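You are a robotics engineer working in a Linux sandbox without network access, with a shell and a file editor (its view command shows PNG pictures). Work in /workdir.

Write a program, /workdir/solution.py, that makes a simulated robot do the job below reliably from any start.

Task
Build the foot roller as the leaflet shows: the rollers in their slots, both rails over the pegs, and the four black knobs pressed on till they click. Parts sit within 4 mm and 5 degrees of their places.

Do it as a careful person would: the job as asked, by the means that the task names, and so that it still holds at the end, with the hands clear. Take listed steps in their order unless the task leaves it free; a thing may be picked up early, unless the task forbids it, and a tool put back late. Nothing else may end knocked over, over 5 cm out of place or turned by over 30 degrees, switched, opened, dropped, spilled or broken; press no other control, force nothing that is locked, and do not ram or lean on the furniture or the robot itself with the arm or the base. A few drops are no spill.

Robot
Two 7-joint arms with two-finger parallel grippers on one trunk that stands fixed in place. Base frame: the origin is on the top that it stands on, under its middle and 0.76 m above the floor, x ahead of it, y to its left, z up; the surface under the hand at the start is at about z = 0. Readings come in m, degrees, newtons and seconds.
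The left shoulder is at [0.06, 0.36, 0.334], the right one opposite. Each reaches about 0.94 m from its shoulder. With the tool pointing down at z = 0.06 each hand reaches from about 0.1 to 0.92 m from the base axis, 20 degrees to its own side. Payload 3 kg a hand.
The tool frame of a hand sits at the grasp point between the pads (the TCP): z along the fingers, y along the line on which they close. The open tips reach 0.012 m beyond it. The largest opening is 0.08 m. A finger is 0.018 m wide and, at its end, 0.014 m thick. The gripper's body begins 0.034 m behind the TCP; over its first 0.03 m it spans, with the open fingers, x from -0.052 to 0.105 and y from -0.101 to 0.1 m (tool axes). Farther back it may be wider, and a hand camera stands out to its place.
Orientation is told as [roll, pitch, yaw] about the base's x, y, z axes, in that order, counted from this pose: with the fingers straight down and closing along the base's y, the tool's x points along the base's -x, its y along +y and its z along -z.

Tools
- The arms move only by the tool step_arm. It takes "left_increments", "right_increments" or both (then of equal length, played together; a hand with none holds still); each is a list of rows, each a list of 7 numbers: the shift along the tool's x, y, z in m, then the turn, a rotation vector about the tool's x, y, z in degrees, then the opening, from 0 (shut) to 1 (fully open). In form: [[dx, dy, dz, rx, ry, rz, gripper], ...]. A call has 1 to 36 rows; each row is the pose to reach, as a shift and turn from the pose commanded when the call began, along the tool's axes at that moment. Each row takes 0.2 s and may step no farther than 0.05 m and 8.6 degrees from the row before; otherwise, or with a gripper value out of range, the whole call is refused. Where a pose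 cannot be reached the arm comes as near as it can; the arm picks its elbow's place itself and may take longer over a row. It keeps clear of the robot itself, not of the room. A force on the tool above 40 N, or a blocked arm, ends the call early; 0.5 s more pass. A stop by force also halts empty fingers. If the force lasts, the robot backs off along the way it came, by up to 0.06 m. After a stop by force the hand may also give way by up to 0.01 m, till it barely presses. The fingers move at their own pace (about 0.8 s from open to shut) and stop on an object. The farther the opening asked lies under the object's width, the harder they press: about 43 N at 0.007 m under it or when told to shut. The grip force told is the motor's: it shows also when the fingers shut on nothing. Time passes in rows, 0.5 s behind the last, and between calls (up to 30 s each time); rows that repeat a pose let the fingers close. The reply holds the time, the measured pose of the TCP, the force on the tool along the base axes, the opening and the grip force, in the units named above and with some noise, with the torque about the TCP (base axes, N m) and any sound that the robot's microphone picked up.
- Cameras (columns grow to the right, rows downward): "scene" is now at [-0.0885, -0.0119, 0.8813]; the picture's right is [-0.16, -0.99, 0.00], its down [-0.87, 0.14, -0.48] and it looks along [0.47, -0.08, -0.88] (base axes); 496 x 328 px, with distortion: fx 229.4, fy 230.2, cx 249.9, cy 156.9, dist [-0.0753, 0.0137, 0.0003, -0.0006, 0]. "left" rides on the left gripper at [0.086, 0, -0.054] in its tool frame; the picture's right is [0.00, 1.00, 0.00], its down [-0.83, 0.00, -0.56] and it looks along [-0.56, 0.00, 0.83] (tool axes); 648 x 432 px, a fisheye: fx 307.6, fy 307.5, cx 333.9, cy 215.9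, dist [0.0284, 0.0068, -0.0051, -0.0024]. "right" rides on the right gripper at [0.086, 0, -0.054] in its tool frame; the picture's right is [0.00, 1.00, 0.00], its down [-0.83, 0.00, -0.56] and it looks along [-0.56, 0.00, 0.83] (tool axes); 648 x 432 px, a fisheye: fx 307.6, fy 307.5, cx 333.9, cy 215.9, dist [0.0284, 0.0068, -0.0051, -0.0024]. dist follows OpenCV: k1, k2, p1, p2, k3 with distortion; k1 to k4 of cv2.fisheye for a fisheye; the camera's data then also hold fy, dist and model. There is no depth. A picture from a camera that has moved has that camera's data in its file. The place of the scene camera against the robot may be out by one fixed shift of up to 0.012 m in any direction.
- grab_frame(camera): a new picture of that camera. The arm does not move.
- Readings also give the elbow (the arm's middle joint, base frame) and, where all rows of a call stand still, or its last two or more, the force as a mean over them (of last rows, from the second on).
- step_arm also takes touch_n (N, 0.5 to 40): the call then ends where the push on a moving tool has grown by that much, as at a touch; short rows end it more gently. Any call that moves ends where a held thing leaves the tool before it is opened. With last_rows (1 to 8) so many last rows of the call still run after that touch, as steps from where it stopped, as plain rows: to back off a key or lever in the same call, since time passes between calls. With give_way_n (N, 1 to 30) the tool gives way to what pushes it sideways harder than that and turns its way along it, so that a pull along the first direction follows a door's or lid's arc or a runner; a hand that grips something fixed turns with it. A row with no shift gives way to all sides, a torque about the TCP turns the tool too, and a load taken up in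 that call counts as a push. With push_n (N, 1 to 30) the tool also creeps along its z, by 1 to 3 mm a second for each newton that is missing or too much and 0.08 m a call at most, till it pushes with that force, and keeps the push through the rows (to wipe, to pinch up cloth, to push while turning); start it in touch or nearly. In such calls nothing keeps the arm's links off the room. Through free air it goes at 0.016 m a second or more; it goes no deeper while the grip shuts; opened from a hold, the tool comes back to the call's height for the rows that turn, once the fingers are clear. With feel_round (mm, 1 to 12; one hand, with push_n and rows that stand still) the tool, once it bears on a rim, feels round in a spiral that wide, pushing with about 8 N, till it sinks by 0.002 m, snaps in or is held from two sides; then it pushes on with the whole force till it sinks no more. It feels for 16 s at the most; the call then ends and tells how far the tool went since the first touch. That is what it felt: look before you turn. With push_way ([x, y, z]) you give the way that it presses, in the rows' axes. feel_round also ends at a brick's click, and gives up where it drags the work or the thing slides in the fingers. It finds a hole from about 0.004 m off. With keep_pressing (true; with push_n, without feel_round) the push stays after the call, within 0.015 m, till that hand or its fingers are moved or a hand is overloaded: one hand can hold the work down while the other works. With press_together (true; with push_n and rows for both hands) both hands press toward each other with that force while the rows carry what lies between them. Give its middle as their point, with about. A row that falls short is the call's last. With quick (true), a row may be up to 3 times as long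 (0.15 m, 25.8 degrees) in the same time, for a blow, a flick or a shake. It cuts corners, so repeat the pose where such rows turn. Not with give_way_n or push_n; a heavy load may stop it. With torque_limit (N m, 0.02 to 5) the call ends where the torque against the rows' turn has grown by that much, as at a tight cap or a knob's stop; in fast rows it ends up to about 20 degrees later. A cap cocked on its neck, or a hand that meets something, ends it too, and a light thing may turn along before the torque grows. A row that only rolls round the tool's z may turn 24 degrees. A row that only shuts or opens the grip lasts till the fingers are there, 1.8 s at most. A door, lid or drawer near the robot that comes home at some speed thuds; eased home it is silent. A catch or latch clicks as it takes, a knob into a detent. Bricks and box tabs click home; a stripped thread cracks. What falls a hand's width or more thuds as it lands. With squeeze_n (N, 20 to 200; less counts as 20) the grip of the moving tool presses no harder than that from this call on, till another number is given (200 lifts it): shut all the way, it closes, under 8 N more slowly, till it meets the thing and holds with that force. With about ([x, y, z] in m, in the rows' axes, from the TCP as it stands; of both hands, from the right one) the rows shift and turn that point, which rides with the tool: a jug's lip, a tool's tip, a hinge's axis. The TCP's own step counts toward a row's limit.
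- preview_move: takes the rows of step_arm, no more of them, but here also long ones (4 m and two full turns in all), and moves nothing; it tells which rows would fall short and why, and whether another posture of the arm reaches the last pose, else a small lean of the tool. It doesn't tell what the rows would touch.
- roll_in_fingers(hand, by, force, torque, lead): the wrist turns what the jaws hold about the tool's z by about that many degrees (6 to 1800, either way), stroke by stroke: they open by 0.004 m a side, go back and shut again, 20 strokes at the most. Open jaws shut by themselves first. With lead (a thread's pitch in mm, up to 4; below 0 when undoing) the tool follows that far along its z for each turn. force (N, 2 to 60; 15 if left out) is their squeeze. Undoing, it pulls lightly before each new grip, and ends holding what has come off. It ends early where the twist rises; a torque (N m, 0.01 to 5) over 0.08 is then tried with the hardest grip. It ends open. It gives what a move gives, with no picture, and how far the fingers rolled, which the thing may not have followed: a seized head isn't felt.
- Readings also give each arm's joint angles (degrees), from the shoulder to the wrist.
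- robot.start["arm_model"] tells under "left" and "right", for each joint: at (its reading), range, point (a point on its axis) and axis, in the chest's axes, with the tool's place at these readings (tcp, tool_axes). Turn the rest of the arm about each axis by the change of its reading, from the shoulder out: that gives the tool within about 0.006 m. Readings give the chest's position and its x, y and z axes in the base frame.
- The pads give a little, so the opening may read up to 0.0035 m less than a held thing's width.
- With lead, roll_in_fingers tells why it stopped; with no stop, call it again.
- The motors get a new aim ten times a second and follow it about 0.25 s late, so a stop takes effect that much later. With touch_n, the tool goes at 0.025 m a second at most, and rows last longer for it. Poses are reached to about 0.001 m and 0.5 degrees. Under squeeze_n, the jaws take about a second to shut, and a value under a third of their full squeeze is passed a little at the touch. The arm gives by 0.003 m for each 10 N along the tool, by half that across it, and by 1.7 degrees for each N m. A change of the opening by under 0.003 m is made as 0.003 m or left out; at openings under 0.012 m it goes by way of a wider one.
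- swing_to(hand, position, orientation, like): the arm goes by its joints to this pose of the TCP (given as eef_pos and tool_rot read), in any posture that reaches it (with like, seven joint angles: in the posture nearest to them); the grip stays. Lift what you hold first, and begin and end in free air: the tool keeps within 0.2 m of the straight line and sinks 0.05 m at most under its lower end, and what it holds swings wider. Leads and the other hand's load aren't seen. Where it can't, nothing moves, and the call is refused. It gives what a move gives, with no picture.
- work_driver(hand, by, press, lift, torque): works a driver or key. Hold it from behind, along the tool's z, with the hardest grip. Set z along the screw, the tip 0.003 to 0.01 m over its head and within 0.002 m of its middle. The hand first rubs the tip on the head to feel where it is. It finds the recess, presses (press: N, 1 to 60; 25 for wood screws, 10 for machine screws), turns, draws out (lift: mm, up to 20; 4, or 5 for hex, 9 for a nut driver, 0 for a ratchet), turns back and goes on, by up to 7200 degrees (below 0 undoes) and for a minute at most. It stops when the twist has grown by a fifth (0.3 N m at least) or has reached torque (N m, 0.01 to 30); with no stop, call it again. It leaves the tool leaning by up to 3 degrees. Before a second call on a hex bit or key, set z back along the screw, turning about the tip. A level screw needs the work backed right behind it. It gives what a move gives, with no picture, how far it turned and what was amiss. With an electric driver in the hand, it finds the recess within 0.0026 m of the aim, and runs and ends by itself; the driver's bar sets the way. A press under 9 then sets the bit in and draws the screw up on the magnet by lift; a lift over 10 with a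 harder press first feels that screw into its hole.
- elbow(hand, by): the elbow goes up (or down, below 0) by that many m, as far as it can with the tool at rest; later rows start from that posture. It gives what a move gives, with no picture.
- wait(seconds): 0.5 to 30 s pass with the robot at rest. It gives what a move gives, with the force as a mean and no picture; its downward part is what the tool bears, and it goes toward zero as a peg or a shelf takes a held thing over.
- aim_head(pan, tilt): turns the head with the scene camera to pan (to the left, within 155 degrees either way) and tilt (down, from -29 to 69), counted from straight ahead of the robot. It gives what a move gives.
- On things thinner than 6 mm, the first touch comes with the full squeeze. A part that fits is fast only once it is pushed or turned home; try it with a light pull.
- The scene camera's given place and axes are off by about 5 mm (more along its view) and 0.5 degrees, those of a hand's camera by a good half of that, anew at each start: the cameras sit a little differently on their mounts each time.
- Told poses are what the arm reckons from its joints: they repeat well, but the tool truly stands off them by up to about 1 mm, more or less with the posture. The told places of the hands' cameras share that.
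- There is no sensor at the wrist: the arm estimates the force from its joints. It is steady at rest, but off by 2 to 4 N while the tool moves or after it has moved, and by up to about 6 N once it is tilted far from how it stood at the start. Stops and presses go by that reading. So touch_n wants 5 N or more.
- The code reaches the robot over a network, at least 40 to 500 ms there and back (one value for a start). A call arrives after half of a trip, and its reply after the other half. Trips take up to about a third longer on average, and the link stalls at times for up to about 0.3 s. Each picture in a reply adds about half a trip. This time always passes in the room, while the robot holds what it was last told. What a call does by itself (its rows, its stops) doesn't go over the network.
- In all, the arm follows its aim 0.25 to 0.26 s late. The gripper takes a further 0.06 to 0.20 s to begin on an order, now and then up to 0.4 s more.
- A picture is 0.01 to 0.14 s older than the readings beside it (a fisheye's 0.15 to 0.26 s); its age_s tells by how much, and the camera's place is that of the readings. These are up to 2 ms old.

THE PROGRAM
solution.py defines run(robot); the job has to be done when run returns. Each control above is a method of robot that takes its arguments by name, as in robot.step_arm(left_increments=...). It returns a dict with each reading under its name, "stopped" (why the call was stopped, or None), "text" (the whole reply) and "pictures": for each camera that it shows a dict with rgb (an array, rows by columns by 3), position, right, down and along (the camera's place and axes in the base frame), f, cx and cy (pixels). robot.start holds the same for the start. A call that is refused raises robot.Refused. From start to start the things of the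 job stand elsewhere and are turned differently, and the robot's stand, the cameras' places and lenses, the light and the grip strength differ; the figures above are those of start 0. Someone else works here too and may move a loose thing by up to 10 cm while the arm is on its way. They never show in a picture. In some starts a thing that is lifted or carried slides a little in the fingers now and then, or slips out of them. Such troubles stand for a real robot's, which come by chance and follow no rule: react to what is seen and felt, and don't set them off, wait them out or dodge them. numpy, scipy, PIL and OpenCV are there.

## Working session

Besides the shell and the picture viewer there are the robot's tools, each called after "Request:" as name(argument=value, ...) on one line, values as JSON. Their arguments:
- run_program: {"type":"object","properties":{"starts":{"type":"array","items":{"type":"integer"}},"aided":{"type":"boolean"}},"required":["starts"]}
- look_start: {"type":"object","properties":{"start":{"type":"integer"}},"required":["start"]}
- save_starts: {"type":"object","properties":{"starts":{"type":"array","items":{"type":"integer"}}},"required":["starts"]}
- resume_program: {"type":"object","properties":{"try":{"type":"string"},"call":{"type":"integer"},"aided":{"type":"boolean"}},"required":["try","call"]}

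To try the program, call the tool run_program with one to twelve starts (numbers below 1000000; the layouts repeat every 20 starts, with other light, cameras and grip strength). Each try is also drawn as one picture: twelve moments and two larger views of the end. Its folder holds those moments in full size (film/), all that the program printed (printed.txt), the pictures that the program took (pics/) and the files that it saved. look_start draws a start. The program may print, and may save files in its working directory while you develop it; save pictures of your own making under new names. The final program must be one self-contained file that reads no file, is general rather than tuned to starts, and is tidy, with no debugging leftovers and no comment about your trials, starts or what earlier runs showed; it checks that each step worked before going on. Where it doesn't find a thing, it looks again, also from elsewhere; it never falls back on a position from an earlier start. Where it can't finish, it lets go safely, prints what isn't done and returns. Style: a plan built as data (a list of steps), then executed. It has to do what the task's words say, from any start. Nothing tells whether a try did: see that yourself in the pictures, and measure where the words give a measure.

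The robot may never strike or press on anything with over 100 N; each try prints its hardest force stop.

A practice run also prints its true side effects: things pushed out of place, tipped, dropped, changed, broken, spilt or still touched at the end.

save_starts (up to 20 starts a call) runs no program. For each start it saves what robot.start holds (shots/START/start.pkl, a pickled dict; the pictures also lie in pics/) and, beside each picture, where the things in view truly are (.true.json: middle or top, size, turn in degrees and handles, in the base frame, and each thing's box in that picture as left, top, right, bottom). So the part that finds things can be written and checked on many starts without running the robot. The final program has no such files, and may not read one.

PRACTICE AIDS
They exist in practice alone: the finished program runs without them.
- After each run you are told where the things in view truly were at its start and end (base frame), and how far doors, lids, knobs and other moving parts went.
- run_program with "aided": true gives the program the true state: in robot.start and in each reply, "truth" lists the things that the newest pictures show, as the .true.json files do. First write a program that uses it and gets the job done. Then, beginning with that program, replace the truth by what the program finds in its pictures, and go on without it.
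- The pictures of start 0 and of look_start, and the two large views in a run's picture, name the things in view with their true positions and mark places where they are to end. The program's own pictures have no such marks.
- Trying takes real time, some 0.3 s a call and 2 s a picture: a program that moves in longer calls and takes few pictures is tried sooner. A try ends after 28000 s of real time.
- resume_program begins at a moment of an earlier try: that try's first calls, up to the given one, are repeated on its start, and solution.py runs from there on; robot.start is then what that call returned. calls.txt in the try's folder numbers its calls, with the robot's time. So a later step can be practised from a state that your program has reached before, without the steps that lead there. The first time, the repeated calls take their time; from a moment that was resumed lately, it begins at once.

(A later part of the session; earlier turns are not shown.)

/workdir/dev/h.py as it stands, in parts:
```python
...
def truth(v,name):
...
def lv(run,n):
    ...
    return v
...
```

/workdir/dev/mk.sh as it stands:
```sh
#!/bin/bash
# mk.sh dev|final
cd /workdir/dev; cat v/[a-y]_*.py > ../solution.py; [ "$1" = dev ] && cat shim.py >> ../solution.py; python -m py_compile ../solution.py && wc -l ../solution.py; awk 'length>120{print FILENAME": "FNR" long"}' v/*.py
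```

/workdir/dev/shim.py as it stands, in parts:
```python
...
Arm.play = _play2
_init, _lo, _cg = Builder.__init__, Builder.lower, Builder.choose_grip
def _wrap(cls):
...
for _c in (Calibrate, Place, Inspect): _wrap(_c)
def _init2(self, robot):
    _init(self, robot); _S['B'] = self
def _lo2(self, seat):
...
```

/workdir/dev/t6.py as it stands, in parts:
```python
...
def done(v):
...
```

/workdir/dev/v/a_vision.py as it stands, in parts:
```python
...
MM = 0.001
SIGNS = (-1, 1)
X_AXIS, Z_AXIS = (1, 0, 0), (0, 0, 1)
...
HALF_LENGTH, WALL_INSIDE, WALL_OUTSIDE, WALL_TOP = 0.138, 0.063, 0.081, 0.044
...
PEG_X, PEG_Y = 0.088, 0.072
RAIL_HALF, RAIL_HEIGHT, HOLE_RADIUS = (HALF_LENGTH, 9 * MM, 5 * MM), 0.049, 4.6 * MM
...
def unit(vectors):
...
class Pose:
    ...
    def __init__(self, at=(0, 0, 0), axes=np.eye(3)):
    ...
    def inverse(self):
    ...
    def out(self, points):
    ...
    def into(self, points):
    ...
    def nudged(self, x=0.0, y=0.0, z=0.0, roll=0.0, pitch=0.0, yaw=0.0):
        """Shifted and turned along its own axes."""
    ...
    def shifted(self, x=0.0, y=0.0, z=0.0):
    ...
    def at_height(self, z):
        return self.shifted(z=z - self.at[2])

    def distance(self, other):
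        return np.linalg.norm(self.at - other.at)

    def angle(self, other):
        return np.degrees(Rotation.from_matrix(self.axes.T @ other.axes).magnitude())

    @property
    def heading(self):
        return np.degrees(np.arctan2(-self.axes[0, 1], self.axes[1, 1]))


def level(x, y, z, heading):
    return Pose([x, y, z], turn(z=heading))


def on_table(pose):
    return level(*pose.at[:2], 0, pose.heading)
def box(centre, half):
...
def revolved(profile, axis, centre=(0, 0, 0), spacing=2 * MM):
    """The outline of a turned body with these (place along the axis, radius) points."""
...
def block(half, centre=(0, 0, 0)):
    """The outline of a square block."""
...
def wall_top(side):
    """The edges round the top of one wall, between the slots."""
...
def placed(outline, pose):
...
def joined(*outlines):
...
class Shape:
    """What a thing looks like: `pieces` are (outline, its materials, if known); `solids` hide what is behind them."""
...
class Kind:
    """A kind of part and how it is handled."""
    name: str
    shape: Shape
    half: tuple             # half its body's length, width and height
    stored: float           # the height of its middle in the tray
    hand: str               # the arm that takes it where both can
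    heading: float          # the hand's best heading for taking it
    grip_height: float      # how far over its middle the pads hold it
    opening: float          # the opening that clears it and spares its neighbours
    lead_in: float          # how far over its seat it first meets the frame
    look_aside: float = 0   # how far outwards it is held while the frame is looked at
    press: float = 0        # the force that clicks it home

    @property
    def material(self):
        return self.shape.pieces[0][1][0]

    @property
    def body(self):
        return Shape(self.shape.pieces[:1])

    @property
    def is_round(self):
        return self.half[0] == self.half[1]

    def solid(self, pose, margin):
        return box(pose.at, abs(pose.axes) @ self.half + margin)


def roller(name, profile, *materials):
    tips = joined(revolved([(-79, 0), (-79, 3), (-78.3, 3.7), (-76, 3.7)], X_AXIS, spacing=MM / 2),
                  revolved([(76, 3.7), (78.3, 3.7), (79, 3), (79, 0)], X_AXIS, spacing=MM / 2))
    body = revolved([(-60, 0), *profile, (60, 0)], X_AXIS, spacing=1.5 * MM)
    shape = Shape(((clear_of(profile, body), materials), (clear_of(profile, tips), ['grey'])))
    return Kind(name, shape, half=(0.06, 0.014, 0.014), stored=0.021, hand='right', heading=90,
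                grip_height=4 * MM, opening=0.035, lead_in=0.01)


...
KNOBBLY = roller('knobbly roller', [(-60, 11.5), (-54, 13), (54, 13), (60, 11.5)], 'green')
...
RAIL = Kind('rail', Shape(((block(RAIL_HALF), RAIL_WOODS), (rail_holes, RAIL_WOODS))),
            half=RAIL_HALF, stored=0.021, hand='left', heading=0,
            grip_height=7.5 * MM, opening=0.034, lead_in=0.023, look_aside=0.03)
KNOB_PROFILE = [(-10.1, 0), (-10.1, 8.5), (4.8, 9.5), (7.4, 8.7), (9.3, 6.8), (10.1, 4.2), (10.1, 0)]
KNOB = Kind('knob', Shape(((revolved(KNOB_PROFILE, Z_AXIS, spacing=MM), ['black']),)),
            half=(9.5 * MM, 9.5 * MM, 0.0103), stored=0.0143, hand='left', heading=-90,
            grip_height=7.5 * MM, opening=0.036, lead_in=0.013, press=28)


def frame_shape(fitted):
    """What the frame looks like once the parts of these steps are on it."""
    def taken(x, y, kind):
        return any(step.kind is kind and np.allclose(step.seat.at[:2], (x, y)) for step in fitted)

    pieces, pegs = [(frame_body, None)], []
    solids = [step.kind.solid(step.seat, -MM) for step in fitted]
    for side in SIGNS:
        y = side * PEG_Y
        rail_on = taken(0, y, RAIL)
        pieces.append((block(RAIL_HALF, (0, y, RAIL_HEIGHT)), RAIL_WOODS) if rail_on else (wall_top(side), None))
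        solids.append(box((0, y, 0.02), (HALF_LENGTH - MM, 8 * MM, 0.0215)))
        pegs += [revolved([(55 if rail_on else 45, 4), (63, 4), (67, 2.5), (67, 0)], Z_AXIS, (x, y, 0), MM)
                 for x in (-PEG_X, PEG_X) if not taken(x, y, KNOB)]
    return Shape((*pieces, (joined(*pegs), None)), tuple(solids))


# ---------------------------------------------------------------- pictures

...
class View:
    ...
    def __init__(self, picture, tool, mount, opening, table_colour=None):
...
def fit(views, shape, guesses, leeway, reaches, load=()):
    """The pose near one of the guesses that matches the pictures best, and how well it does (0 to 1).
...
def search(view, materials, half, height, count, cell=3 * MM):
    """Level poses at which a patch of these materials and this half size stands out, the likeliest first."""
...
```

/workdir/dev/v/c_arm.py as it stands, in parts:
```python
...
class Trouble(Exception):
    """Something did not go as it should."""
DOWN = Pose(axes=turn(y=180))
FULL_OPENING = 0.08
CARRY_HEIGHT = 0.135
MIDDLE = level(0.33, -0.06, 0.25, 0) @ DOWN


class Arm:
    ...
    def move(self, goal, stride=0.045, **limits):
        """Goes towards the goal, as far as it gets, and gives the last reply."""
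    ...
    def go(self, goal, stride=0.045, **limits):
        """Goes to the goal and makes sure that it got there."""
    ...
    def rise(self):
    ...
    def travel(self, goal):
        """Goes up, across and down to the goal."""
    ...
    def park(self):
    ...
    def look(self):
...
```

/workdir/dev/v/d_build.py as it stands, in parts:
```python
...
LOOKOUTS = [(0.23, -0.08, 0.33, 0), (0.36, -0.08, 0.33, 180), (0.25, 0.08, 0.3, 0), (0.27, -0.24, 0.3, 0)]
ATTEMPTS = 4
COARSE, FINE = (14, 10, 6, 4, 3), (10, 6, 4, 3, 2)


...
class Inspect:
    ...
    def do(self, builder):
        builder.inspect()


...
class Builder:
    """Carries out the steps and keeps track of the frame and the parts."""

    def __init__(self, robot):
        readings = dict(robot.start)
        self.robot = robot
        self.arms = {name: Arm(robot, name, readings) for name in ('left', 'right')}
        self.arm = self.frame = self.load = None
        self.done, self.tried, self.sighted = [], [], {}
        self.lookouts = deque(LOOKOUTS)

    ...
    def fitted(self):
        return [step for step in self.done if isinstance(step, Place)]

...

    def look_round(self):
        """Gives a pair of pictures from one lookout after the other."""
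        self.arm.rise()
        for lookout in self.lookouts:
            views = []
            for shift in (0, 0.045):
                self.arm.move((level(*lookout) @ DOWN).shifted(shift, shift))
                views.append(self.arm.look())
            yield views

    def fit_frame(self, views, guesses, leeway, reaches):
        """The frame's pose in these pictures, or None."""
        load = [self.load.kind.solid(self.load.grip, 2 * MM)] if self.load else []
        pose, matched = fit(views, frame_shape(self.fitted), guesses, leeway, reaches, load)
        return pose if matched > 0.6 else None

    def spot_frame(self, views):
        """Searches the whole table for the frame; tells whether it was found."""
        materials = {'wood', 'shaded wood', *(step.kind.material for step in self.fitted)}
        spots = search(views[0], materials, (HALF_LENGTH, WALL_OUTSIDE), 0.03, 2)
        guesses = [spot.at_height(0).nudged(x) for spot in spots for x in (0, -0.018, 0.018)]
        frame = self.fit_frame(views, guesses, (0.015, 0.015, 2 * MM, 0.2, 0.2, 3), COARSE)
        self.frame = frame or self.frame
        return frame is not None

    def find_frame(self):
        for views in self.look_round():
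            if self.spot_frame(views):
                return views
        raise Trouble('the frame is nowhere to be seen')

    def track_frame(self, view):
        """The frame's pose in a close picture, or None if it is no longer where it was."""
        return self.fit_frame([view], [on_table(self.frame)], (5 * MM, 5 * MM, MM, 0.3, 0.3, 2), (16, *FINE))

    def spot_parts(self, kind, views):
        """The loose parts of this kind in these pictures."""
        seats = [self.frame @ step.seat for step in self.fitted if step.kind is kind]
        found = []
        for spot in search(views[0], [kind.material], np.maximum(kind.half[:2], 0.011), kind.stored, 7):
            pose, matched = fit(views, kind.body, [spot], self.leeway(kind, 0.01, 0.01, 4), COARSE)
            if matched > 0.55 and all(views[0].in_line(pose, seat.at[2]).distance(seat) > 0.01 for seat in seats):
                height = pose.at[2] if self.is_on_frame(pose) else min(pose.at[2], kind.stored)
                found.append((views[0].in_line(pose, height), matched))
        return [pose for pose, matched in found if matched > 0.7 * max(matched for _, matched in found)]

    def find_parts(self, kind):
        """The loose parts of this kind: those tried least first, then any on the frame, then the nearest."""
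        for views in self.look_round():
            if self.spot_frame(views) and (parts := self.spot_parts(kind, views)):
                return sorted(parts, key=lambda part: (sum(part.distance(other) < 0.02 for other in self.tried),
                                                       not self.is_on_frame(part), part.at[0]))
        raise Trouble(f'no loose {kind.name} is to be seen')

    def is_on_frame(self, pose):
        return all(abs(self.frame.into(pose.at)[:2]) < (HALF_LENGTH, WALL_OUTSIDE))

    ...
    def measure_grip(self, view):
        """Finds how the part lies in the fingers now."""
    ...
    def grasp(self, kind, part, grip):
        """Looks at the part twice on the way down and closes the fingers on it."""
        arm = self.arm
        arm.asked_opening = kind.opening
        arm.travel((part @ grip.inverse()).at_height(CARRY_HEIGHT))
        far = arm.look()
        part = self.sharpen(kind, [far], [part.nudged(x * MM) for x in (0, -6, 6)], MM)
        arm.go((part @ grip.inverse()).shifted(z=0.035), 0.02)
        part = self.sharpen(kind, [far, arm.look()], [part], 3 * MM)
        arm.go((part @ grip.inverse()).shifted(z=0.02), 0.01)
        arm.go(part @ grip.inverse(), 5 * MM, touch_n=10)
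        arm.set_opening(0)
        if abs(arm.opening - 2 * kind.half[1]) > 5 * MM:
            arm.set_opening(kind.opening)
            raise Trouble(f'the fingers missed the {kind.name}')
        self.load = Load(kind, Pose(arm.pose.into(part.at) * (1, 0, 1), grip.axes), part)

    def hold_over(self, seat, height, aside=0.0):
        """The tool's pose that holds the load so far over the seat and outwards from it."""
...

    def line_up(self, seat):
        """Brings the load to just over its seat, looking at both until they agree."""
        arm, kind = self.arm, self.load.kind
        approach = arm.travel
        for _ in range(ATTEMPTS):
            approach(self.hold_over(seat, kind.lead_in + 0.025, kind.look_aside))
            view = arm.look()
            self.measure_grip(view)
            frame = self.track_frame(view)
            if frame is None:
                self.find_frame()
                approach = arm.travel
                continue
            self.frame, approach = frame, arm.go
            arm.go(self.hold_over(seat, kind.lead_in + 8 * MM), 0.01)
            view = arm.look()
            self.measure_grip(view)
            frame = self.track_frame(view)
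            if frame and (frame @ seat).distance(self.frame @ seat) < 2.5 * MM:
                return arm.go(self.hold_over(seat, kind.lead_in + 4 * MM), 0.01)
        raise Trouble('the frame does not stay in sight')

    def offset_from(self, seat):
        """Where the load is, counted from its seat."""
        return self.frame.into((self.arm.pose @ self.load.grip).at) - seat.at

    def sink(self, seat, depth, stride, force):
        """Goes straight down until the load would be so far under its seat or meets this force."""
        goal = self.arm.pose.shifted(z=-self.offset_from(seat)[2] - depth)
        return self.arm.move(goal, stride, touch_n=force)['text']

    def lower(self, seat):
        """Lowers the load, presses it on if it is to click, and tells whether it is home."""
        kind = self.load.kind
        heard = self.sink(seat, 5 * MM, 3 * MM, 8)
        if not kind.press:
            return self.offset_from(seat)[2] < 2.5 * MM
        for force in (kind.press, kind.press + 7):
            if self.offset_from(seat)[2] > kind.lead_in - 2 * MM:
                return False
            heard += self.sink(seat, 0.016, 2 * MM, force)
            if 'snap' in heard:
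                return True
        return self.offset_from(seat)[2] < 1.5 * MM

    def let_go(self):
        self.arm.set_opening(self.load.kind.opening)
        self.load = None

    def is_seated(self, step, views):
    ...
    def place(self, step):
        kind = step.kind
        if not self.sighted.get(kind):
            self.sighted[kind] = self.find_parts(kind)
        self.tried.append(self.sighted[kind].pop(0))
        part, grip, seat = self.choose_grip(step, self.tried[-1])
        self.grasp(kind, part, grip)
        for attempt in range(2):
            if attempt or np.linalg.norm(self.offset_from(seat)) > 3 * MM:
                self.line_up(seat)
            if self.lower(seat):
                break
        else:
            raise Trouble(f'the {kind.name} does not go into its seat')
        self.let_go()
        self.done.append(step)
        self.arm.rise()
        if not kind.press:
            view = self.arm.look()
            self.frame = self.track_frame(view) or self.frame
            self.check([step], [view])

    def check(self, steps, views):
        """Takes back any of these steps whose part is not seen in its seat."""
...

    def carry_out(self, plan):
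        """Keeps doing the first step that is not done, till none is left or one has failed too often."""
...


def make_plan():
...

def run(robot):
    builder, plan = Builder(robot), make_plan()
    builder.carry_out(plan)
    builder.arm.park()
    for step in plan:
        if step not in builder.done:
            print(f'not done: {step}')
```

```bash
cd /workdir/dev; python - <<'E'
s=open('v/a_vision.py').read()
old=s[s.index("def frame_shape(fitted):"):s.index("# ---------------------------------------------------------------- pictures")]
new='''def peg(x, y, foot):
    return revolved([(foot, 4), (63, 4), (67, 2.5), (67, 0)], Z_AXIS, (x, y, 0), PEGSP)


def frame_shape(fitted):
    """What the frame looks like once the parts of these steps are on it."""
    def taken(x, y, kind):
        return any(step.kind is kind and np.allclose(step.seat.at[:2], (x, y)) for step in fitted)

    pieces, pegs = [(frame_body, None)], []
    solids = [step.kind.solid(step.seat, -0.25 * step.kind.half[2]) for step in fitted]
    for step in fitted:
        if step.kind in LANDMARKS:
            pieces.append((placed(LANDMARKS[step.kind], step.seat), step.kind.shape.pieces[0][1]))
    for side in SIGNS:
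        y = side * PEG_Y
        rail_on = taken(0, y, RAIL)
        pieces += [] if rail_on else [(wall_top(side), None)]
        solids.append(box((0, y, 0.02), (HALF_LENGTH - MM, 8 * MM, 0.0215)))
        pegs += [peg(x, y, 55 if rail_on else 45) for x in (-PEG_X, PEG_X) if not taken(x, y, KNOB)]
    return Shape((*pieces, (joined(*pegs), None)), tuple(solids))


'''
s=s.replace(old,new)
s=s.replace('''

def peg(x, y''','''# The outlines of fitted parts that have next to no play, and so tell where the frame is.
LANDMARKS = {KNOBBLY: revolved([(-52, 13), (52, 13)], X_AXIS, spacing=4 * MM), RAIL: block(RAIL_HALF),
             KNOB: revolved(KNOB_PROFILE, Z_AXIS, spacing=MM)}
PEGSP = MM


def peg(x, y''').replace("press=28)\n#","press=28)\n\n#")
open('v/a_vision.py','w').write(s)
E
cat > t30.py <<'E'
import h
from h import *
import re,collections,sys
RUNS=[f'011_start{k}' for k in (44,47,50,54,55,57,58)]
R=collections.defaultdict(list); rng=np.random.default_rng(0)
for r in RUNS:
    step=None; c=0
    for l in open(f'../runs/{r}/log.txt'):
        m=re.match(r'STEP the (rail|knob) at ([-+]\d+), ([-+]\d+)',l)
        if l.startswith('STEP'): step=m and (m.group(1),int(m.group(2))*MM,int(m.group(3))*MM); c=0
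        if step and 'track_frame' in l and c<4:
            c+=1; v=lv(r,int(l.split()[0][1:]))
            if not v.d['load']: continue
            T=truth(v,'frame')[0]; load=[v.kind.solid(v.grip,2*MM)]; low=(v.tool@v.grip).at[2]<.09
            if low: continue
            g=T.nudged(*rng.normal(size=2)*2*MM)
            for sp,zl in ((1,1),(.33,1),(.33,.1),(.2,.1)):
                h.PEGSP=sp*MM
                p,q=fit([v],frame_shape(v.fitted),[g],(5*MM,5*MM,zl*MM,.3*zl,.3*zl,2),(16,*FINE),load)
                P=[*step[1:],.06]; e=(p.out(P)-T.out(P))@v.tool.axes*1000
                if step[0]=='knob': S=Shape(((peg(*step[1:],55),None),)); p2,q2=fit([v],S,[p],(3*MM,3*MM,1e-5,1e-3,1e-3,1e-3),(6,4,3,2),load); e2=(p.out(P)-p2.out(P))@v.tool.axes*1000; e3=(p2.out(P)-T.out(P))@v.tool.axes*1000
                else: e2=e3=e*0
                R[step[0],sp,zl].append([*e,*e2[:2],*e3[:2],q])
np.set_printoptions(precision=2)
for k,r in sorted(R.items()):
    r=np.array(r); print(k,len(r),'mean',r.mean(0),'sd',r.std(0),'max',abs(r[:,:2]).max(0),'qmin %.2f'%r[:,-1].min())
E
OMP_NUM_THREADS=1 timeout 570 python t30.py
```

```text
('knob', 0.2, 0.1) 45 mean [-0.47  0.06 -0.08  0.24 -0.04 -0.7   0.1   0.65] sd [0.69 1.33 0.09 0.14 0.13 0.71 1.32 0.1 ] max [2.22 7.24] qmin 0.23
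('knob', 0.33, 0.1) 45 mean [-0.61  0.07 -0.05  0.33 -0.08 -0.94  0.15  0.67] sd [1.65 1.09 0.08 0.21 0.23 1.62 1.08 0.09] max [10.58  5.2 ] qmin 0.23
('knob', 0.33, 1) 45 mean [-0.03  0.1  -0.83  0.21 -0.04 -0.24  0.14  0.71] sd [1.5  1.1  0.64 0.42 0.15 1.85 1.1  0.07] max [9.11 5.32] qmin 0.31
('knob', 1, 1) 45 mean [-0.04  0.18 -0.41  0.23 -0.09 -0.28  0.27  0.71] sd [0.62 0.81 0.35 0.23 0.38 0.64 0.71 0.05] max [1.58 2.38] qmin 0.59
('rail', 0.2, 0.1) 21 mean [-0.42 -0.18 -0.07  0.    0.    0.    0.    0.61] sd [0.98 0.91 0.06 0.   0.   0.   0.   0.1 ] max [1.92 2.18] qmin 0.43
('rail', 0.33, 0.1) 21 mean [-0.5  -0.34 -0.07  0.    0.    0.    0.    0.64] sd [0.86 0.77 0.05 0.   0.   0.   0.   0.09] max [1.41 1.97] qmin 0.49
('rail', 0.33, 1) 21 mean [-0.45 -0.25 -0.86  0.    0.    0.    0.    0.74] sd [0.86 0.56 0.55 0.   0.   0.   0.   0.05] max [1.39 1.34] qmin 0.65
('rail', 1, 1) 21 mean [-0.48 -0.31 -0.59  0.    0.    0.    0.    0.74] sd [0.83 0.57 0.44 0.   0.   0.   0.   0.04] max [1.4 1.5] qmin 0.64
```

```bash
cd /workdir/dev; python - <<'E'
s=open('v/a_vision.py').read()
s=s.replace("PEGSP = MM\n","")
s=s.replace('''def peg(x, y, foot):
    return revolved([(foot, 4), (63, 4), (67, 2.5), (67, 0)], Z_AXIS, (x, y, 0), PEGSP)


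''','')
s=s.replace('''        pegs += [peg(x, y, 55 if rail_on else 45) for x in (-PEG_X, PEG_X) if not taken(x, y, KNOB)]
''','''        pegs += [revolved([(55 if rail_on else 45, 4), (63, 4), (67, 2.5), (67, 0)], Z_AXIS, (x, y, 0), MM)
                 for x in (-PEG_X, PEG_X) if not taken(x, y, KNOB)]
''')
open('v/a_vision.py','w').write(s)
E
cat > t31.py <<'E'
from h import *
import re,collections,sys
RUNS=[f'011_start{k}' for k in sys.argv[1:]]
R=collections.defaultdict(list); W=collections.defaultdict(list); rng=np.random.default_rng(0)
for r in RUNS:
    seen=set()
    for l in open(f'../runs/{r}/log.txt'):
        if 'track_frame' in l:
            v=lv(r,int(l.split()[0][1:])); nf=len(v.fitted)
            T=truth(v,'frame')[0]; load=[v.kind.solid(v.grip,2*MM)] if v.d['load'] else []
            key=('rol' if nf<6 else 'rail' if nf<8 else 'knob', 'free' if not load else 'low' if (v.tool@v.grip).at[2]<v.frame.at[2]+(.066 if nf<6 else .09) else 'high')
            if (nf,key) in seen: continue
            seen.add((nf,key)); S=frame_shape(v.fitted)
            for d in (0,6,12,25,44,44):
                g=T.nudged(*unit(rng.normal(size=2))*d*MM,0,0,0,rng.normal()*d/10) if d!=44 else T.nudged(rng.choice([-.044,.044,-.022,.022]))
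                p,q=fit([v],S,[g],(5*MM,5*MM,MM,.3,.3,2),(16,*FINE),load)
                e=np.linalg.norm((p.out(T.into(v.tool.at))-v.tool.at)[:2])*1000
                (R if e<3.2 else W)[key].append((q,e,d))
np.set_printoptions(precision=2)
for k in sorted(R):
    r=np.array(R[k]); w=np.array(sorted(W[k])[::-1]); print(k,len(r),'right q',np.sort(r[:,0])[:4],'wrong',len(w),[(round(a,2),round(b),int(c)) for a,b,c in w[:5].tolist()])
E
(OMP_NUM_THREADS=1 timeout 570 python t31.py 44 47 50 > o1 &  OMP_NUM_THREADS=1 timeout 570 python t31.py 54 57 58 > o2; wait; cat o1 o2)
```

```text
('knob', 'free') 6 right q [0.72 0.73 0.77 0.77] wrong 12 [(0.45, 8, 12), (0.43, 22, 44), (0.42, 7, 12), (0.39, 20, 44), (0.36, 43, 44)]
('knob', 'high') 29 right q [0.62 0.62 0.63 0.65] wrong 43 [(0.59, 6, 12), (0.48, 14, 12), (0.45, 47, 44), (0.45, 47, 44), (0.45, 20, 44)]
('knob', 'low') 22 right q [0.45 0.48 0.57 0.58] wrong 50 [(0.65, 18, 44), (0.62, 5, 12), (0.6, 10, 44), (0.6, 10, 44), (0.51, 6, 6)]
('rail', 'free') 11 right q [0.79 0.8  0.82 0.82] wrong 25 [(0.58, 18, 25), (0.55, 8, 12), (0.5, 8, 6), (0.49, 7, 12), (0.48, 44, 44)]
('rail', 'high') 12 right q [0.65 0.65 0.71 0.71] wrong 24 [(0.49, 44, 44), (0.48, 11, 12), (0.47, 45, 44), (0.42, 44, 44), (0.41, 11, 12)]
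('rail', 'low') 14 right q [0.55 0.65 0.65 0.65] wrong 22 [(0.48, 42, 44), (0.48, 5, 12), (0.45, 44, 44), (0.44, 22, 25), (0.43, 45, 44)]
('rol', 'free') 30 right q [0.81 0.81 0.83 0.83] wrong 60 [(0.58, 7, 12), (0.51, 45, 44), (0.51, 45, 44), (0.51, 44, 44), (0.5, 8, 12)]
('rol', 'high') 31 right q [0.55 0.65 0.65 0.66] wrong 77 [(0.65, 7, 6), (0.61, 5, 6), (0.6, 43, 44), (0.59, 8, 6), (0.57, 5, 6)]
('rol', 'low') 29 right q [0.53 0.65 0.71 0.73] wrong 79 [(0.67, 44, 44), (0.65, 4, 6), (0.58, 5, 6), (0.57, 7, 6), (0.55, 4, 6)]
('knob', 'free') 6 right q [0.73 0.73 0.75 0.75] wrong 12 [(0.46, 13, 12), (0.42, 23, 44), (0.41, 6, 12), (0.4, 27, 44), (0.4, 7, 12)]
('knob', 'high') 30 right q [0.35 0.43 0.66 0.66] wrong 42 [(0.48, 24, 44), (0.45, 50, 44), (0.45, 50, 44), (0.45, 3, 12), (0.42, 22, 44)]
('knob', 'low') 27 right q [0.61 0.61 0.65 0.65] wrong 45 [(0.52, 20, 44), (0.5, 43, 44), (0.48, 9, 12), (0.48, 21, 44), (0.48, 21, 44)]
('rail', 'free') 12 right q [0.82 0.82 0.83 0.83] wrong 24 [(0.5, 7, 12), (0.5, 10, 12), (0.49, 9, 12), (0.46, 21, 44), (0.45, 13, 12)]
('rail', 'high') 12 right q [0.68 0.68 0.7  0.71] wrong 24 [(0.65, 45, 44), (0.45, 10, 12), (0.45, 25, 25), (0.42, 44, 44), (0.4, 14, 12)]
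('rail', 'low') 14 right q [0.61 0.64 0.64 0.71] wrong 22 [(0.51, 42, 44), (0.5, 44, 44), (0.43, 9, 6), (0.42, 9, 0), (0.42, 43, 44)]
('rol', 'free') 30 right q [0.8  0.81 0.81 0.81] wrong 60 [(0.51, 45, 44), (0.51, 45, 44), (0.51, 13, 12), (0.5, 18, 25), (0.49, 9, 12)]
('rol', 'high') 32 right q [0.66 0.76 0.78 0.78] wrong 76 [(0.64, 6, 6), (0.64, 9, 6), (0.63, 5, 6), (0.6, 5, 6), (0.57, 8, 12)]
('rol', 'low') 31 right q [0.52 0.58 0.6  0.64] wrong 77 [(0.63, 3, 6), (0.62, 44, 44), (0.62, 7, 6), (0.52, 44, 44), (0.51, 6, 6)]
```

```bash
cd /workdir/dev; grep -B6 -A3 "v48 measure" ../runs/011_start45/log.txt | sed 's/  */ /g' | cut -c1-150; python - <<'E'
import glob,re
import numpy as np
for f in sorted(glob.glob('../runs/01[01]_*/log.txt')):
    L=open(f).read().split('\n'); out=[]
    for l in L:
        m=re.search(r'v(\d+) measure_grip (.*) q([\d.]+) .* d \[(.*?)\] \[(.*?)\] err \[(.*?)\]',l)
        if m:
            d=[float(x) for x in m.group(4).split()]; e=[float(x) for x in m.group(6).split()]
            if max(abs(d[0]),abs(d[2]))>1.45 or np.abs(e).max()>2.2: out.append((m.group(1),m.group(2)[:6],d[0],d[2],e))
    print(f[8:19],out)
E
```

```text
STEP the ribbed roller at +110, +0 mm on the frame t 221.7
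 grip right h97 lean 0 seat h90 [-62.2, 16.6, 118.6, 163.9, -32.4, 28.1, -8.5]
 v46 sharpen ribbed roller q0.68 at [370. 201.5 18.8] h97.0 d [-2.7 0.3 1.1] [ 0. -0.7 0.1] err [-0. 1.5 -2.2] -0.0
 v47 sharpen ribbed roller q0.62 at [369.8 201.1 20.2] h96.9 d [-0.3 0.2 1.3] [ 0. 0.6 -0. ] err [-0.2 1.1 -0.8] -0.1
 t231 r {'touch_n': 10} at [369.5 201.2 24.3] off [-0.3 0.1 0.1] F [-0.4, 0.2, -0.8] op 34.7 
 t232 r at [369.5 201.2 24.1] off [ 0. 0. -0.2] F [-0.5, 0.2, -0.8] op 26.7 
 v48 measure_grip ribbed roller q0.75 at [432.4 -28.7 73.3] h95.2 d [-2.4 -0.1 0.8] [ 0. -0.1 0.1] err [0.4 0.3 0.3] 0.2
 v48 track_frame frame q0.78 at [322.8 -36.6 0.4] h5.3 d [ 0. -0.6 0.4] [ 0.1 -0.1 0. ] err [-0.2 -0.6 0.4] 0.3
 v49 measure_grip ribbed roller q0.76 at [432.6 -26.7 56.8] h95.1 d [-0.4 0. 0.3] [-0. 0.1 -0. ] err [-0.4 0.3 0.8] 2.1
 v49 track_frame frame q0.86 at [323. -36.7 0.3] h5.3 d [ 0.1 -0. 0.3] [ 0.1 -0.1 0. ] err [-0. -0.7 0.3] 0.3
010_start21 []
010_start22 [('53', 'rail', -0.2, -0.4, [0.5, 0.3, -5.0]), ('54', 'rail', -0.2, -1.5, [0.5, 0.6, -4.3]), ('55', 'rail', 0.2, -0.3, [0.6, 1.0, -5.1]), ('56', 'rail', -0.3, -0.0, [-0.2, 0.1, -5.0]), ('57', 'rail', 0.3, -0.1, [0.9, 0.6, -5.0]), ('58', 'rail', -0.2, 0.0, [-0.4, 0.8, -4.9]), ('59', 'rail', 0.2, 0.1, [0.1, 0.0, -4.6]), ('60', 'rail', -0.3, -0.1, [0.3, 0.5, -4.9]), ('65', 'rail', -0.3, -0.4, [0.2, 0.4, -4.5]), ('66', 'rail', -0.3, -0.1, [-0.1, 0.7, -5.1]), ('67', 'rail', 0.3, 0.0, [0.5, 0.5, -4.8]), ('68', 'rail', -0.3, -0.1, [-0.5, 0.1, -4.5]), ('69', 'rail', 0.3, 0.0, [0.1, -0.1, -4.6]), ('70', 'rail', -0.1, 0.0, [0.1, 0.9, -5.0]), ('71', 'rail', 0.1, -0.0, [0.6, 0.2, -4.4]), ('72', 'rail', -0.1, 0.0, [-0.4, -0.0, -4.7]), ('77', 'rail', 0.1, -1.7, [0.8, 0.5, -5.0]), ('78', 'rail', -0.4, -0.3, [-0.7, 0.9, -4.9]), ('79',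 'rail', 0.4, -0.1, [0.3, 0.1, -4.2]), ('80', 'rail', -0.2, 0.2, [-0.3, 0.8, -4.8]), ('81', 'rail', 0.2, -0.1, [0.3, 0.2, -5.0]), ('82', 'rail', -0.3, 0.2, [-0.5, 0.7, -4.9]), ('83', 'rail', 0.3, -0.2, [0.5, 1.0, -4.9]), ('84', 'rail', -0.3, 0.2, [0.4, 0.6, -4.1]), ('89', 'rail', -0.1, -0.3, [0.7, 1.0, -5.1]), ('90', 'rail', -0.1, -0.1, [0.6, 0.4, -5.1]), ('91', 'rail', 0.1, 0.0, [0.4, 1.0, -4.6]), ('92', 'rail', -0.1, 0.0, [-0.2, 0.8, -4.4]), ('93', 'rail', 0.1, -0.0, [0.7, 0.1, -4.4]), ('94', 'rail', -0.5, 0.0, [0.1, 0.2, -4.6]), ('95', 'rail', 0.4, -0.0, [0.4, 0.8, -4.6]), ('96', 'rail', -0.1, -0.0, [0.2, 0.4, -4.9])]
010_start23 []
010_start26 []
010_start31 [('61', 'rail', -0.7, -0.0, [-0.8, 0.4, 2.5]), ('62', 'rail', -0.1, 0.1, [-0.4, 0.1, 2.5]), ('66', 'rail', -0.6, -0.1, [-0.4, 0.2, 2.6]), ('67', 'rail', -0.2, 0.1, [-0.5, 0.0, 2.7]), ('68', 'rail', 0.1, -0.1, [-0.8, 0.6, 2.5]), ('69', 'rail', -0.1, 0.2, [-0.6, 0.3, 2.3]), ('71', 'rail', -0.2, 0.1, [-1.2, 0.1, 2.8]), ('72', 'rail', 0.3, -0.1, [-0.1, 0.1, 2.3]), ('79', 'rail', -0.3, 0.2, [-0.5, -0.2, 2.7]), ('83', 'rail', -0.2, 0.2, [-0.1, -0.2, 2.3]), ('84', 'rail', 0.2, -0.2, [-0.2, -0.3, 2.6]), ('90', 'rail', -0.3, -0.2, [-1.1, 0.7, 2.8]), ('94', 'rail', 0.2, -0.1, [-1.1, -0.4, 2.7]), ('95', 'rail', -0.1, 0.1, [-0.5, 0.3, 2.6]), ('97', 'rail', -0.2, 0.2, [-0.4, -0.3, 3.0]), ('104', 'rail', 0.2, -0.1, [-0.4, 0.2, 2.9]), ('107', 'rail', -0.3, 0.2, [-0.8, -0.3, 2.4]), ('108', 'rail', 0.3, -0.2, [-0.1, -0.1, 2.6]), ('109', 'rail', -0.3, 0.1, [-0.3, 0.1, 2.7])]
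010_start36 []
011_start44 []
011_start45 [('48', 'ribbed', -2.4, 0.8, [0.4, 0.3, 0.3])]
011_start47 []
011_start48 []
011_start49 []
011_start50 []
011_start52 []
011_start53 [('31', 'knobbl', 1.6, -0.0, [-0.3, 0.6, 0.6])]
011_start54 [('62', 'rail', -0.5, -1.8, [-0.7, -0.2, 1.4])]
011_start55 []
011_start57 [('15', 'beaded', -0.4, 1.7, [0.4, 0.6, 0.2])]
011_start58 [('66', 'knob', -0.0, -0.1, [-2.3, -0.7, 1.1])]
```

```bash
cd /workdir/dev; python - <<'E'
s=open('v/d_build.py').read()
def rep(a,b,new):
    global s
    i=s.index(a); j=s.index(b,i); s=s[:i]+new+s[j:]
def sub(a,b):
    global s
    assert s.count(a)==1,a; s=s.replace(a,b)
rep("    def line_up(self, seat):","    def offset_from",'''    def line_up(self, seat):
        """Holds the load near its seat and looks at both, until the frame is where it was last seen."""
        arm, kind = self.arm, self.load.kind
        for _ in range(ATTEMPTS):
            arm.travel(self.hold_over(seat, kind.lead_in + 0.025, kind.look_aside))
            view, expected = arm.look(), self.frame @ seat
            self.measure_grip(view)
            if not self.track_frame(view):
                self.find_frame()
            elif (self.frame @ seat).distance(expected) < 4 * MM:
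                return
        raise Trouble('the frame does not stay in sight')

''')
rep("    def sink(self","    def let_go",'''    def push(self, seat):
        """Lowers the load, pushing harder where it sticks or has to click, and tells whether it is home."""
        arm, kind = self.arm, self.load.kind
        for force in kind.forces:
            goal = arm.pose.shifted(z=-self.offset_from(seat)[2] - 5 * MM - force * GIVE)
            reply = arm.move(goal, 1.5 * MM if force > kind.forces[0] else 2 * MM, touch_n=force)
            rests_on_seat = reply['stopped'] and abs(self.offset_from(seat)[2]) < 2.5 * MM
            if not arm.holds_something:
                raise Trouble(f'the {kind.name} has slipped out')
            if 'snap' in reply['text'] if kind.clicks else rests_on_seat:
                return True
        self.measure_grip(arm.look())
        return kind.clicks and abs(self.offset_from(seat)[2]) < 2.5 * MM

    def insert(self, seat):
        """Brings the load home, feeling round the seat if it does not go in at once."""
        if np.linalg.norm(self.offset_from(seat)) < 3 * MM and self.push(seat):
            return
        for x, y in SIDE_STEPS:
            self.line_up(seat)
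            for height in (8 * MM, 3 * MM):
                self.arm.go(self.hold_over(seat.shifted(x * MM, y * MM), self.load.kind.lead_in + height), 0.01)
            if self.push(seat):
                return
        raise Trouble(f'the {self.load.kind.name} does not go into its seat')

''')
rep("        for attempt in range(2):","        self.let_go()\n        self.done.append","        self.insert(seat)\n")
sub("        if not kind.press:\n            view = self.arm.look()\n            self.frame = self.track_frame(view) or self.frame\n            self.check([step], [view])",
    "        if not kind.clicks:\n            view = self.arm.look()\n            self.check([step], [view] if self.track_frame(view) else self.find_frame())")
rep("    def fit_frame(self","    def find_frame",'''    def fit_frame(self, views, guesses, leeway, reaches):
        """Takes the frame's pose from these pictures; tells whether it was found near one of the guesses."""
        load = [self.load.kind.solid(self.load.grip, 2 * MM)] if self.load else []
        pose, matched = fit(views, frame_shape(self.fitted), guesses, leeway, reaches, load)
        if matched > 0.57:
            self.frame = pose
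        return matched > 0.57

    def spot_frame(self, views):
        """Searches the whole table for the frame."""
        materials = {'wood', 'shaded wood', *(step.kind.material for step in self.fitted)}
        spots = search(views[0], materials, (HALF_LENGTH, WALL_OUTSIDE), 0.03, 2)
        guesses = [spot.at_height(0).nudged(x) for spot in spots for x in (0, -0.018, 0.018)]
        return self.fit_frame(views, guesses, (0.015, 0.015, 2 * MM, 0.2, 0.2, 3), COARSE)

''')
rep("    def track_frame(self","    def spot_parts",'''    def track_frame(self, view):
        """Searches a close picture for the frame, round where it was last seen."""
        guesses = [on_table(self.frame).nudged(4 * MM * x, 4 * MM * y) for x, y in CROSS]
        return self.fit_frame([view], guesses, (5 * MM, 5 * MM, MM, 0.3, 0.3, 2), (16, *FINE))

''')
sub("for x, y in SIDE_STEPS:","for x, y in 1.5 * MM * CROSS:")
sub("seat.shifted(x * MM, y * MM)","seat.shifted(x, y)")
sub("nudged(4 * MM * x, 4 * MM * y) for x, y in CROSS","nudged(x, y) for x, y in 6 * MM * CROSS")
sub("ATTEMPTS = 4\n","ATTEMPTS = 4\nCROSS = np.array([(0, 0), (1, 0), (-1, 0), (0, 1), (0, -1)])\n")
sub("        arm.go(part @ grip.inverse(), 5 * MM, touch_n=10)\n","""        arm.move(part @ grip.inverse(), 4 * MM, touch_n=8)
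        if arm.pose.distance(part @ grip.inverse()) > 3 * MM:
            raise Trouble(f'the fingers met something on their way to the {kind.name}')
""")
rep("    def spot_parts(self","        found = []",'''    def spot_parts(self, step, views):
        """The parts for this step that these pictures show, but for those that sit in other seats."""
        kind = step.kind
        seats = [self.frame @ other.seat for other in self.places if other.kind is kind and other is not step]
''')
rep("    def find_parts(self","    def is_on_frame",'''    def find_parts(self, step):
        """The parts for this step: those tried least first, then any on the frame, then the nearest."""
        for views in self.look_round():
            if self.spot_frame(views) and (parts := self.spot_parts(step, views)):
                return sorted(parts, key=lambda part: (sum(part.distance(other) < 0.02 for other in self.tried),
                                                       not self.is_on_frame(part), part.at[0]))
        raise Trouble(f'no loose {step.kind.name} is to be seen')

''')
sub("self.find_parts(kind)","self.find_parts(step)")
sub("""    def __init__(self, robot):
        readings = dict(robot.start)
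        self.robot = robot
""","""    def __init__(self, robot, plan):
        readings = dict(robot.start)
        self.robot, self.plan = robot, plan
        self.places = [step for step in plan if isinstance(step, Place)]
""")
sub("[step for step in self.done if isinstance(step, Place)]","[step for step in self.places if step in self.done]")
rep("    def carry_out(self","            self.lookouts = deque",'''    @property
    def undone(self):
        return [step for step in self.plan if step not in self.done]

    def carry_out(self):
        """Keeps doing the first step that is not done, till none is left or one has failed too often."""
        attempts = Counter()
        while self.undone and attempts[self.undone[0]] < ATTEMPTS:
            step = self.undone[0]
''')
s=s[:s.index("def run(robot):")]+'''def run(robot):
    builder = Builder(robot, make_plan())
    builder.carry_out()
    builder.arm.park()
    for step in builder.undone:
        print(f'not done: {step}')
'''
open('v/d_build.py','w').write(s)

s=open('v/a_vision.py').read()
sub("    press: float = 0        # the force that clicks it home\n","    forces: tuple = (8, 15)  # the pushes with which it is seated, one after the other\n    clicks: bool = False\n")
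sub("lead_in=0.013, press=28)","lead_in=0.013, forces=(8, 20, 30), clicks=True)")
sub("grip_height=4 * MM, opening=0.035","grip_height=5.5 * MM, opening=0.035")
open('v/a_vision.py','w').write(s)
s=open('v/c_arm.py').read()
sub("CARRY_HEIGHT = 0.135\n","CARRY_HEIGHT = 0.135\nGIVE = 0.3 * MM  # how far the arm yields for each newton\n")
open('v/c_arm.py','w').write(s)
s=open('shim.py').read()
s=s.replace("Builder.lower","Builder.push").replace("def _init2(self, robot):\n    _init(self, robot)","def _init2(self, robot, plan):\n    _init(self, robot, plan)")
open('shim.py','w').write(s)
E
./mk.sh dev; sed -n '/def push/,/def recover/p' v/d_build.py
```

```text
1058 ../solution.py
    def push(self, seat):
        """Lowers the load, pushing harder where it sticks or has to click, and tells whether it is home."""
        arm, kind = self.arm, self.load.kind
        for force in kind.forces:
            goal = arm.pose.shifted(z=-self.offset_from(seat)[2] - 5 * MM - force * GIVE)
            reply = arm.move(goal, 1.5 * MM if force > kind.forces[0] else 2 * MM, touch_n=force)
            rests_on_seat = reply['stopped'] and abs(self.offset_from(seat)[2]) < 2.5 * MM
            if not arm.holds_something:
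                raise Trouble(f'the {kind.name} has slipped out')
            if 'snap' in reply['text'] if kind.clicks else rests_on_seat:
                return True
        self.measure_grip(arm.look())
        return kind.clicks and abs(self.offset_from(seat)[2]) < 2.5 * MM

    def insert(self, seat):
        """Brings the load home, feeling round the seat if it does not go in at once."""
        if np.linalg.norm(self.offset_from(seat)) < 3 * MM and self.push(seat):
            return
        for x, y in 1.5 * MM * CROSS:
            self.line_up(seat)
            for height in (8 * MM, 3 * MM):
                self.arm.go(self.hold_over(seat.shifted(x, y), self.load.kind.lead_in + height), 0.01)
            if self.push(seat):
                return
        raise Trouble(f'the {self.load.kind.name} does not go into its seat')

    def let_go(self):
        self.arm.set_opening(self.load.kind.opening)
        self.load = None

    def is_seated(self, step, views):
        seat = self.frame @ step.seat
        pose, matched = fit(views, step.kind.body, [seat], self.leeway(step.kind, 3 * MM, MM / 2, 2), FINE)
        return matched > 0.3 and pose.distance(seat) < 3.5 * MM and pose.angle(seat) < 3

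    def place(self, step):
        kind = step.kind
        if not self.sighted.get(kind):
            self.sighted[kind] = self.find_parts(step)
        self.tried.append(self.sighted[kind].pop(0))
        part, grip, seat = self.choose_grip(step, self.tried[-1])
        self.grasp(kind, part, grip)
        self.insert(seat)
        self.let_go()
        self.done.append(step)
        self.arm.rise()
        if not kind.clicks:
            view = self.arm.look()
            self.check([step], [view] if self.track_frame(view) else self.find_frame())

    def check(self, steps, views):
        """Takes back any of these steps whose part is not seen in its seat."""
        amiss = [step for step in steps if not self.is_seated(step, views)]
        self.done = [step for step in self.done if step not in amiss]
        if amiss:
            raise Trouble(f'{amiss[0]} does not sit right')

    def inspect(self):
        self.check(self.fitted, self.find_frame())

    def recover(self):
```

```bash
cd /workdir/dev; sed -i 's/arm.move(part @ grip.inverse(), 4 \* MM, touch_n=8)/arm.move(part @ grip.inverse(), 4 * MM, touch_n=10)/' v/d_build.py; ./mk.sh dev; cat > t32.py <<'E'
from h import *
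import re
for r in (44,50,54,58):
    run=f'011_start{r}'; L=open(f'../runs/{run}/log.txt').read().split('\n'); o=[]
    for l in L:
        if 'spot_frame' in l:
            n=int(l.split()[0][1:]); vs=[lv(run,n-1),lv(run,n)]
            if len(vs[1].fitted)<3: continue
            b=Builder.__new__(Builder); P=make_plan(); b.places=[s for s in P if hasattr(s,'kind')]; b.done=b.places[:len(vs[1].fitted)]; b.load=None; b.frame=None
            ok=b.spot_frame(vs); q=fit(vs,frame_shape(b.fitted),[b.frame],[1e-5]*6,[3])[1] if ok else 0
            o.append('%d:%.2f %s %s'%(len(b.done),q,((b.frame.at-truth(vs[1],'frame')[0].at)*1000).round(1),''.join(str(int(b.is_seated(s,vs))) for s in b.places)))
    print(r,' | '.join(o[-4:]))
E
OMP_NUM_THREADS=1 timeout 570 python t32.py
```

```text
1058 ../solution.py
44 6:0.87 [ 1.6 -0.1  0.7] 111111000000 | 6:0.88 [ 2.1 -0.2  0.2] 111111000000 | 8:0.90 [ 0.3 -0.3  0.4] 111111110000 | 12:0.92 [ 0.8  0.8 -0.4] 111111111111
50 6:0.92 [0.2 1.  0.8] 111111000000 | 6:0.89 [-0.2  0.5  0.4] 111111000000 | 8:0.84 [-0.7  0.6  0.6] 111111110000 | 12:0.89 [-0.7  0.7 -0. ] 111111111111
54 8:0.89 [-0.5 -0.1  1. ] 111111110000 | 11:0.93 [-0.3 -0.2 -0.2] 111111111110 | 11:0.91 [-0.1 -0.3 -0. ] 111111111110 | 11:0.90 [-0.5 -1.6  0. ] 111111011110
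58 6:0.92 [ 0.2 -0.   0.1] 111111000000 | 6:0.93 [0.1 0.3 0.7] 111111000000 | 8:0.91 [ 0.8 -1.2  0.6] 111111110000 | 12:0.92 [ 0.3 -1.3  0. ] 111111111111
```

```bash
cd /workdir/dev; cat > ed.py <<'E'
class F:
    def __init__(s,f): s.f='/workdir/dev/'+f; s.s=open(s.f).read()
    def rep(s,a,b,new):
        i=s.s.index(a); j=s.s.index(b,i); s.s=s.s[:i]+new+s.s[j:]; s.save()
    def sub(s,a,b):
        assert s.s.count(a)==1,(s.s.count(a),a); s.s=s.s.replace(a,b); s.save()
    def save(s): open(s.f,'w').write(s.s)
E
python - <<'E'
from ed import F
d=F('v/d_build.py')
d.rep("    def look_round(self):","    def fit_frame",'''    def look_round(self):
        """Gives a pair of pictures from each lookout from which the frame is found."""
        self.arm.rise()
        found = False
        for lookout in self.lookouts:
            views = []
            for shift in (0, 0.045):
                self.arm.move((level(*lookout) @ DOWN).shifted(shift, shift))
                views.append(self.arm.look())
            if self.spot_frame(views):
                found = True
                yield views
        if not found:
            raise Trouble('the frame is nowhere to be seen')

''')
d.rep("    def find_frame(self):","    def track_frame",'''    def find_frame(self):
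        return next(self.look_round())

''')
d.sub("if self.spot_frame(views) and (parts := self.spot_parts(step, views)):","if parts := self.spot_parts(step, views):")
d.rep("        if not kind.clicks:\n            view","    def recover",'''        if not kind.clicks:
            view = self.arm.look()
            if not (self.track_frame(view) and self.is_seated(step, [view])):
                self.inspect([step])

    def inspect(self, steps):
        """Takes back any of these steps whose part is not seen in its seat from any lookout."""
        for views in self.look_round():
            steps = [step for step in steps if not self.is_seated(step, views)]
            if not steps:
                return
        self.done = [step for step in self.done if step not in steps]
        raise Trouble(f'{steps[0]} does not sit right')

''')
d.sub("builder.inspect()","builder.inspect(builder.fitted)")
E
./mk.sh dev
```

```text
1060 ../solution.py
```

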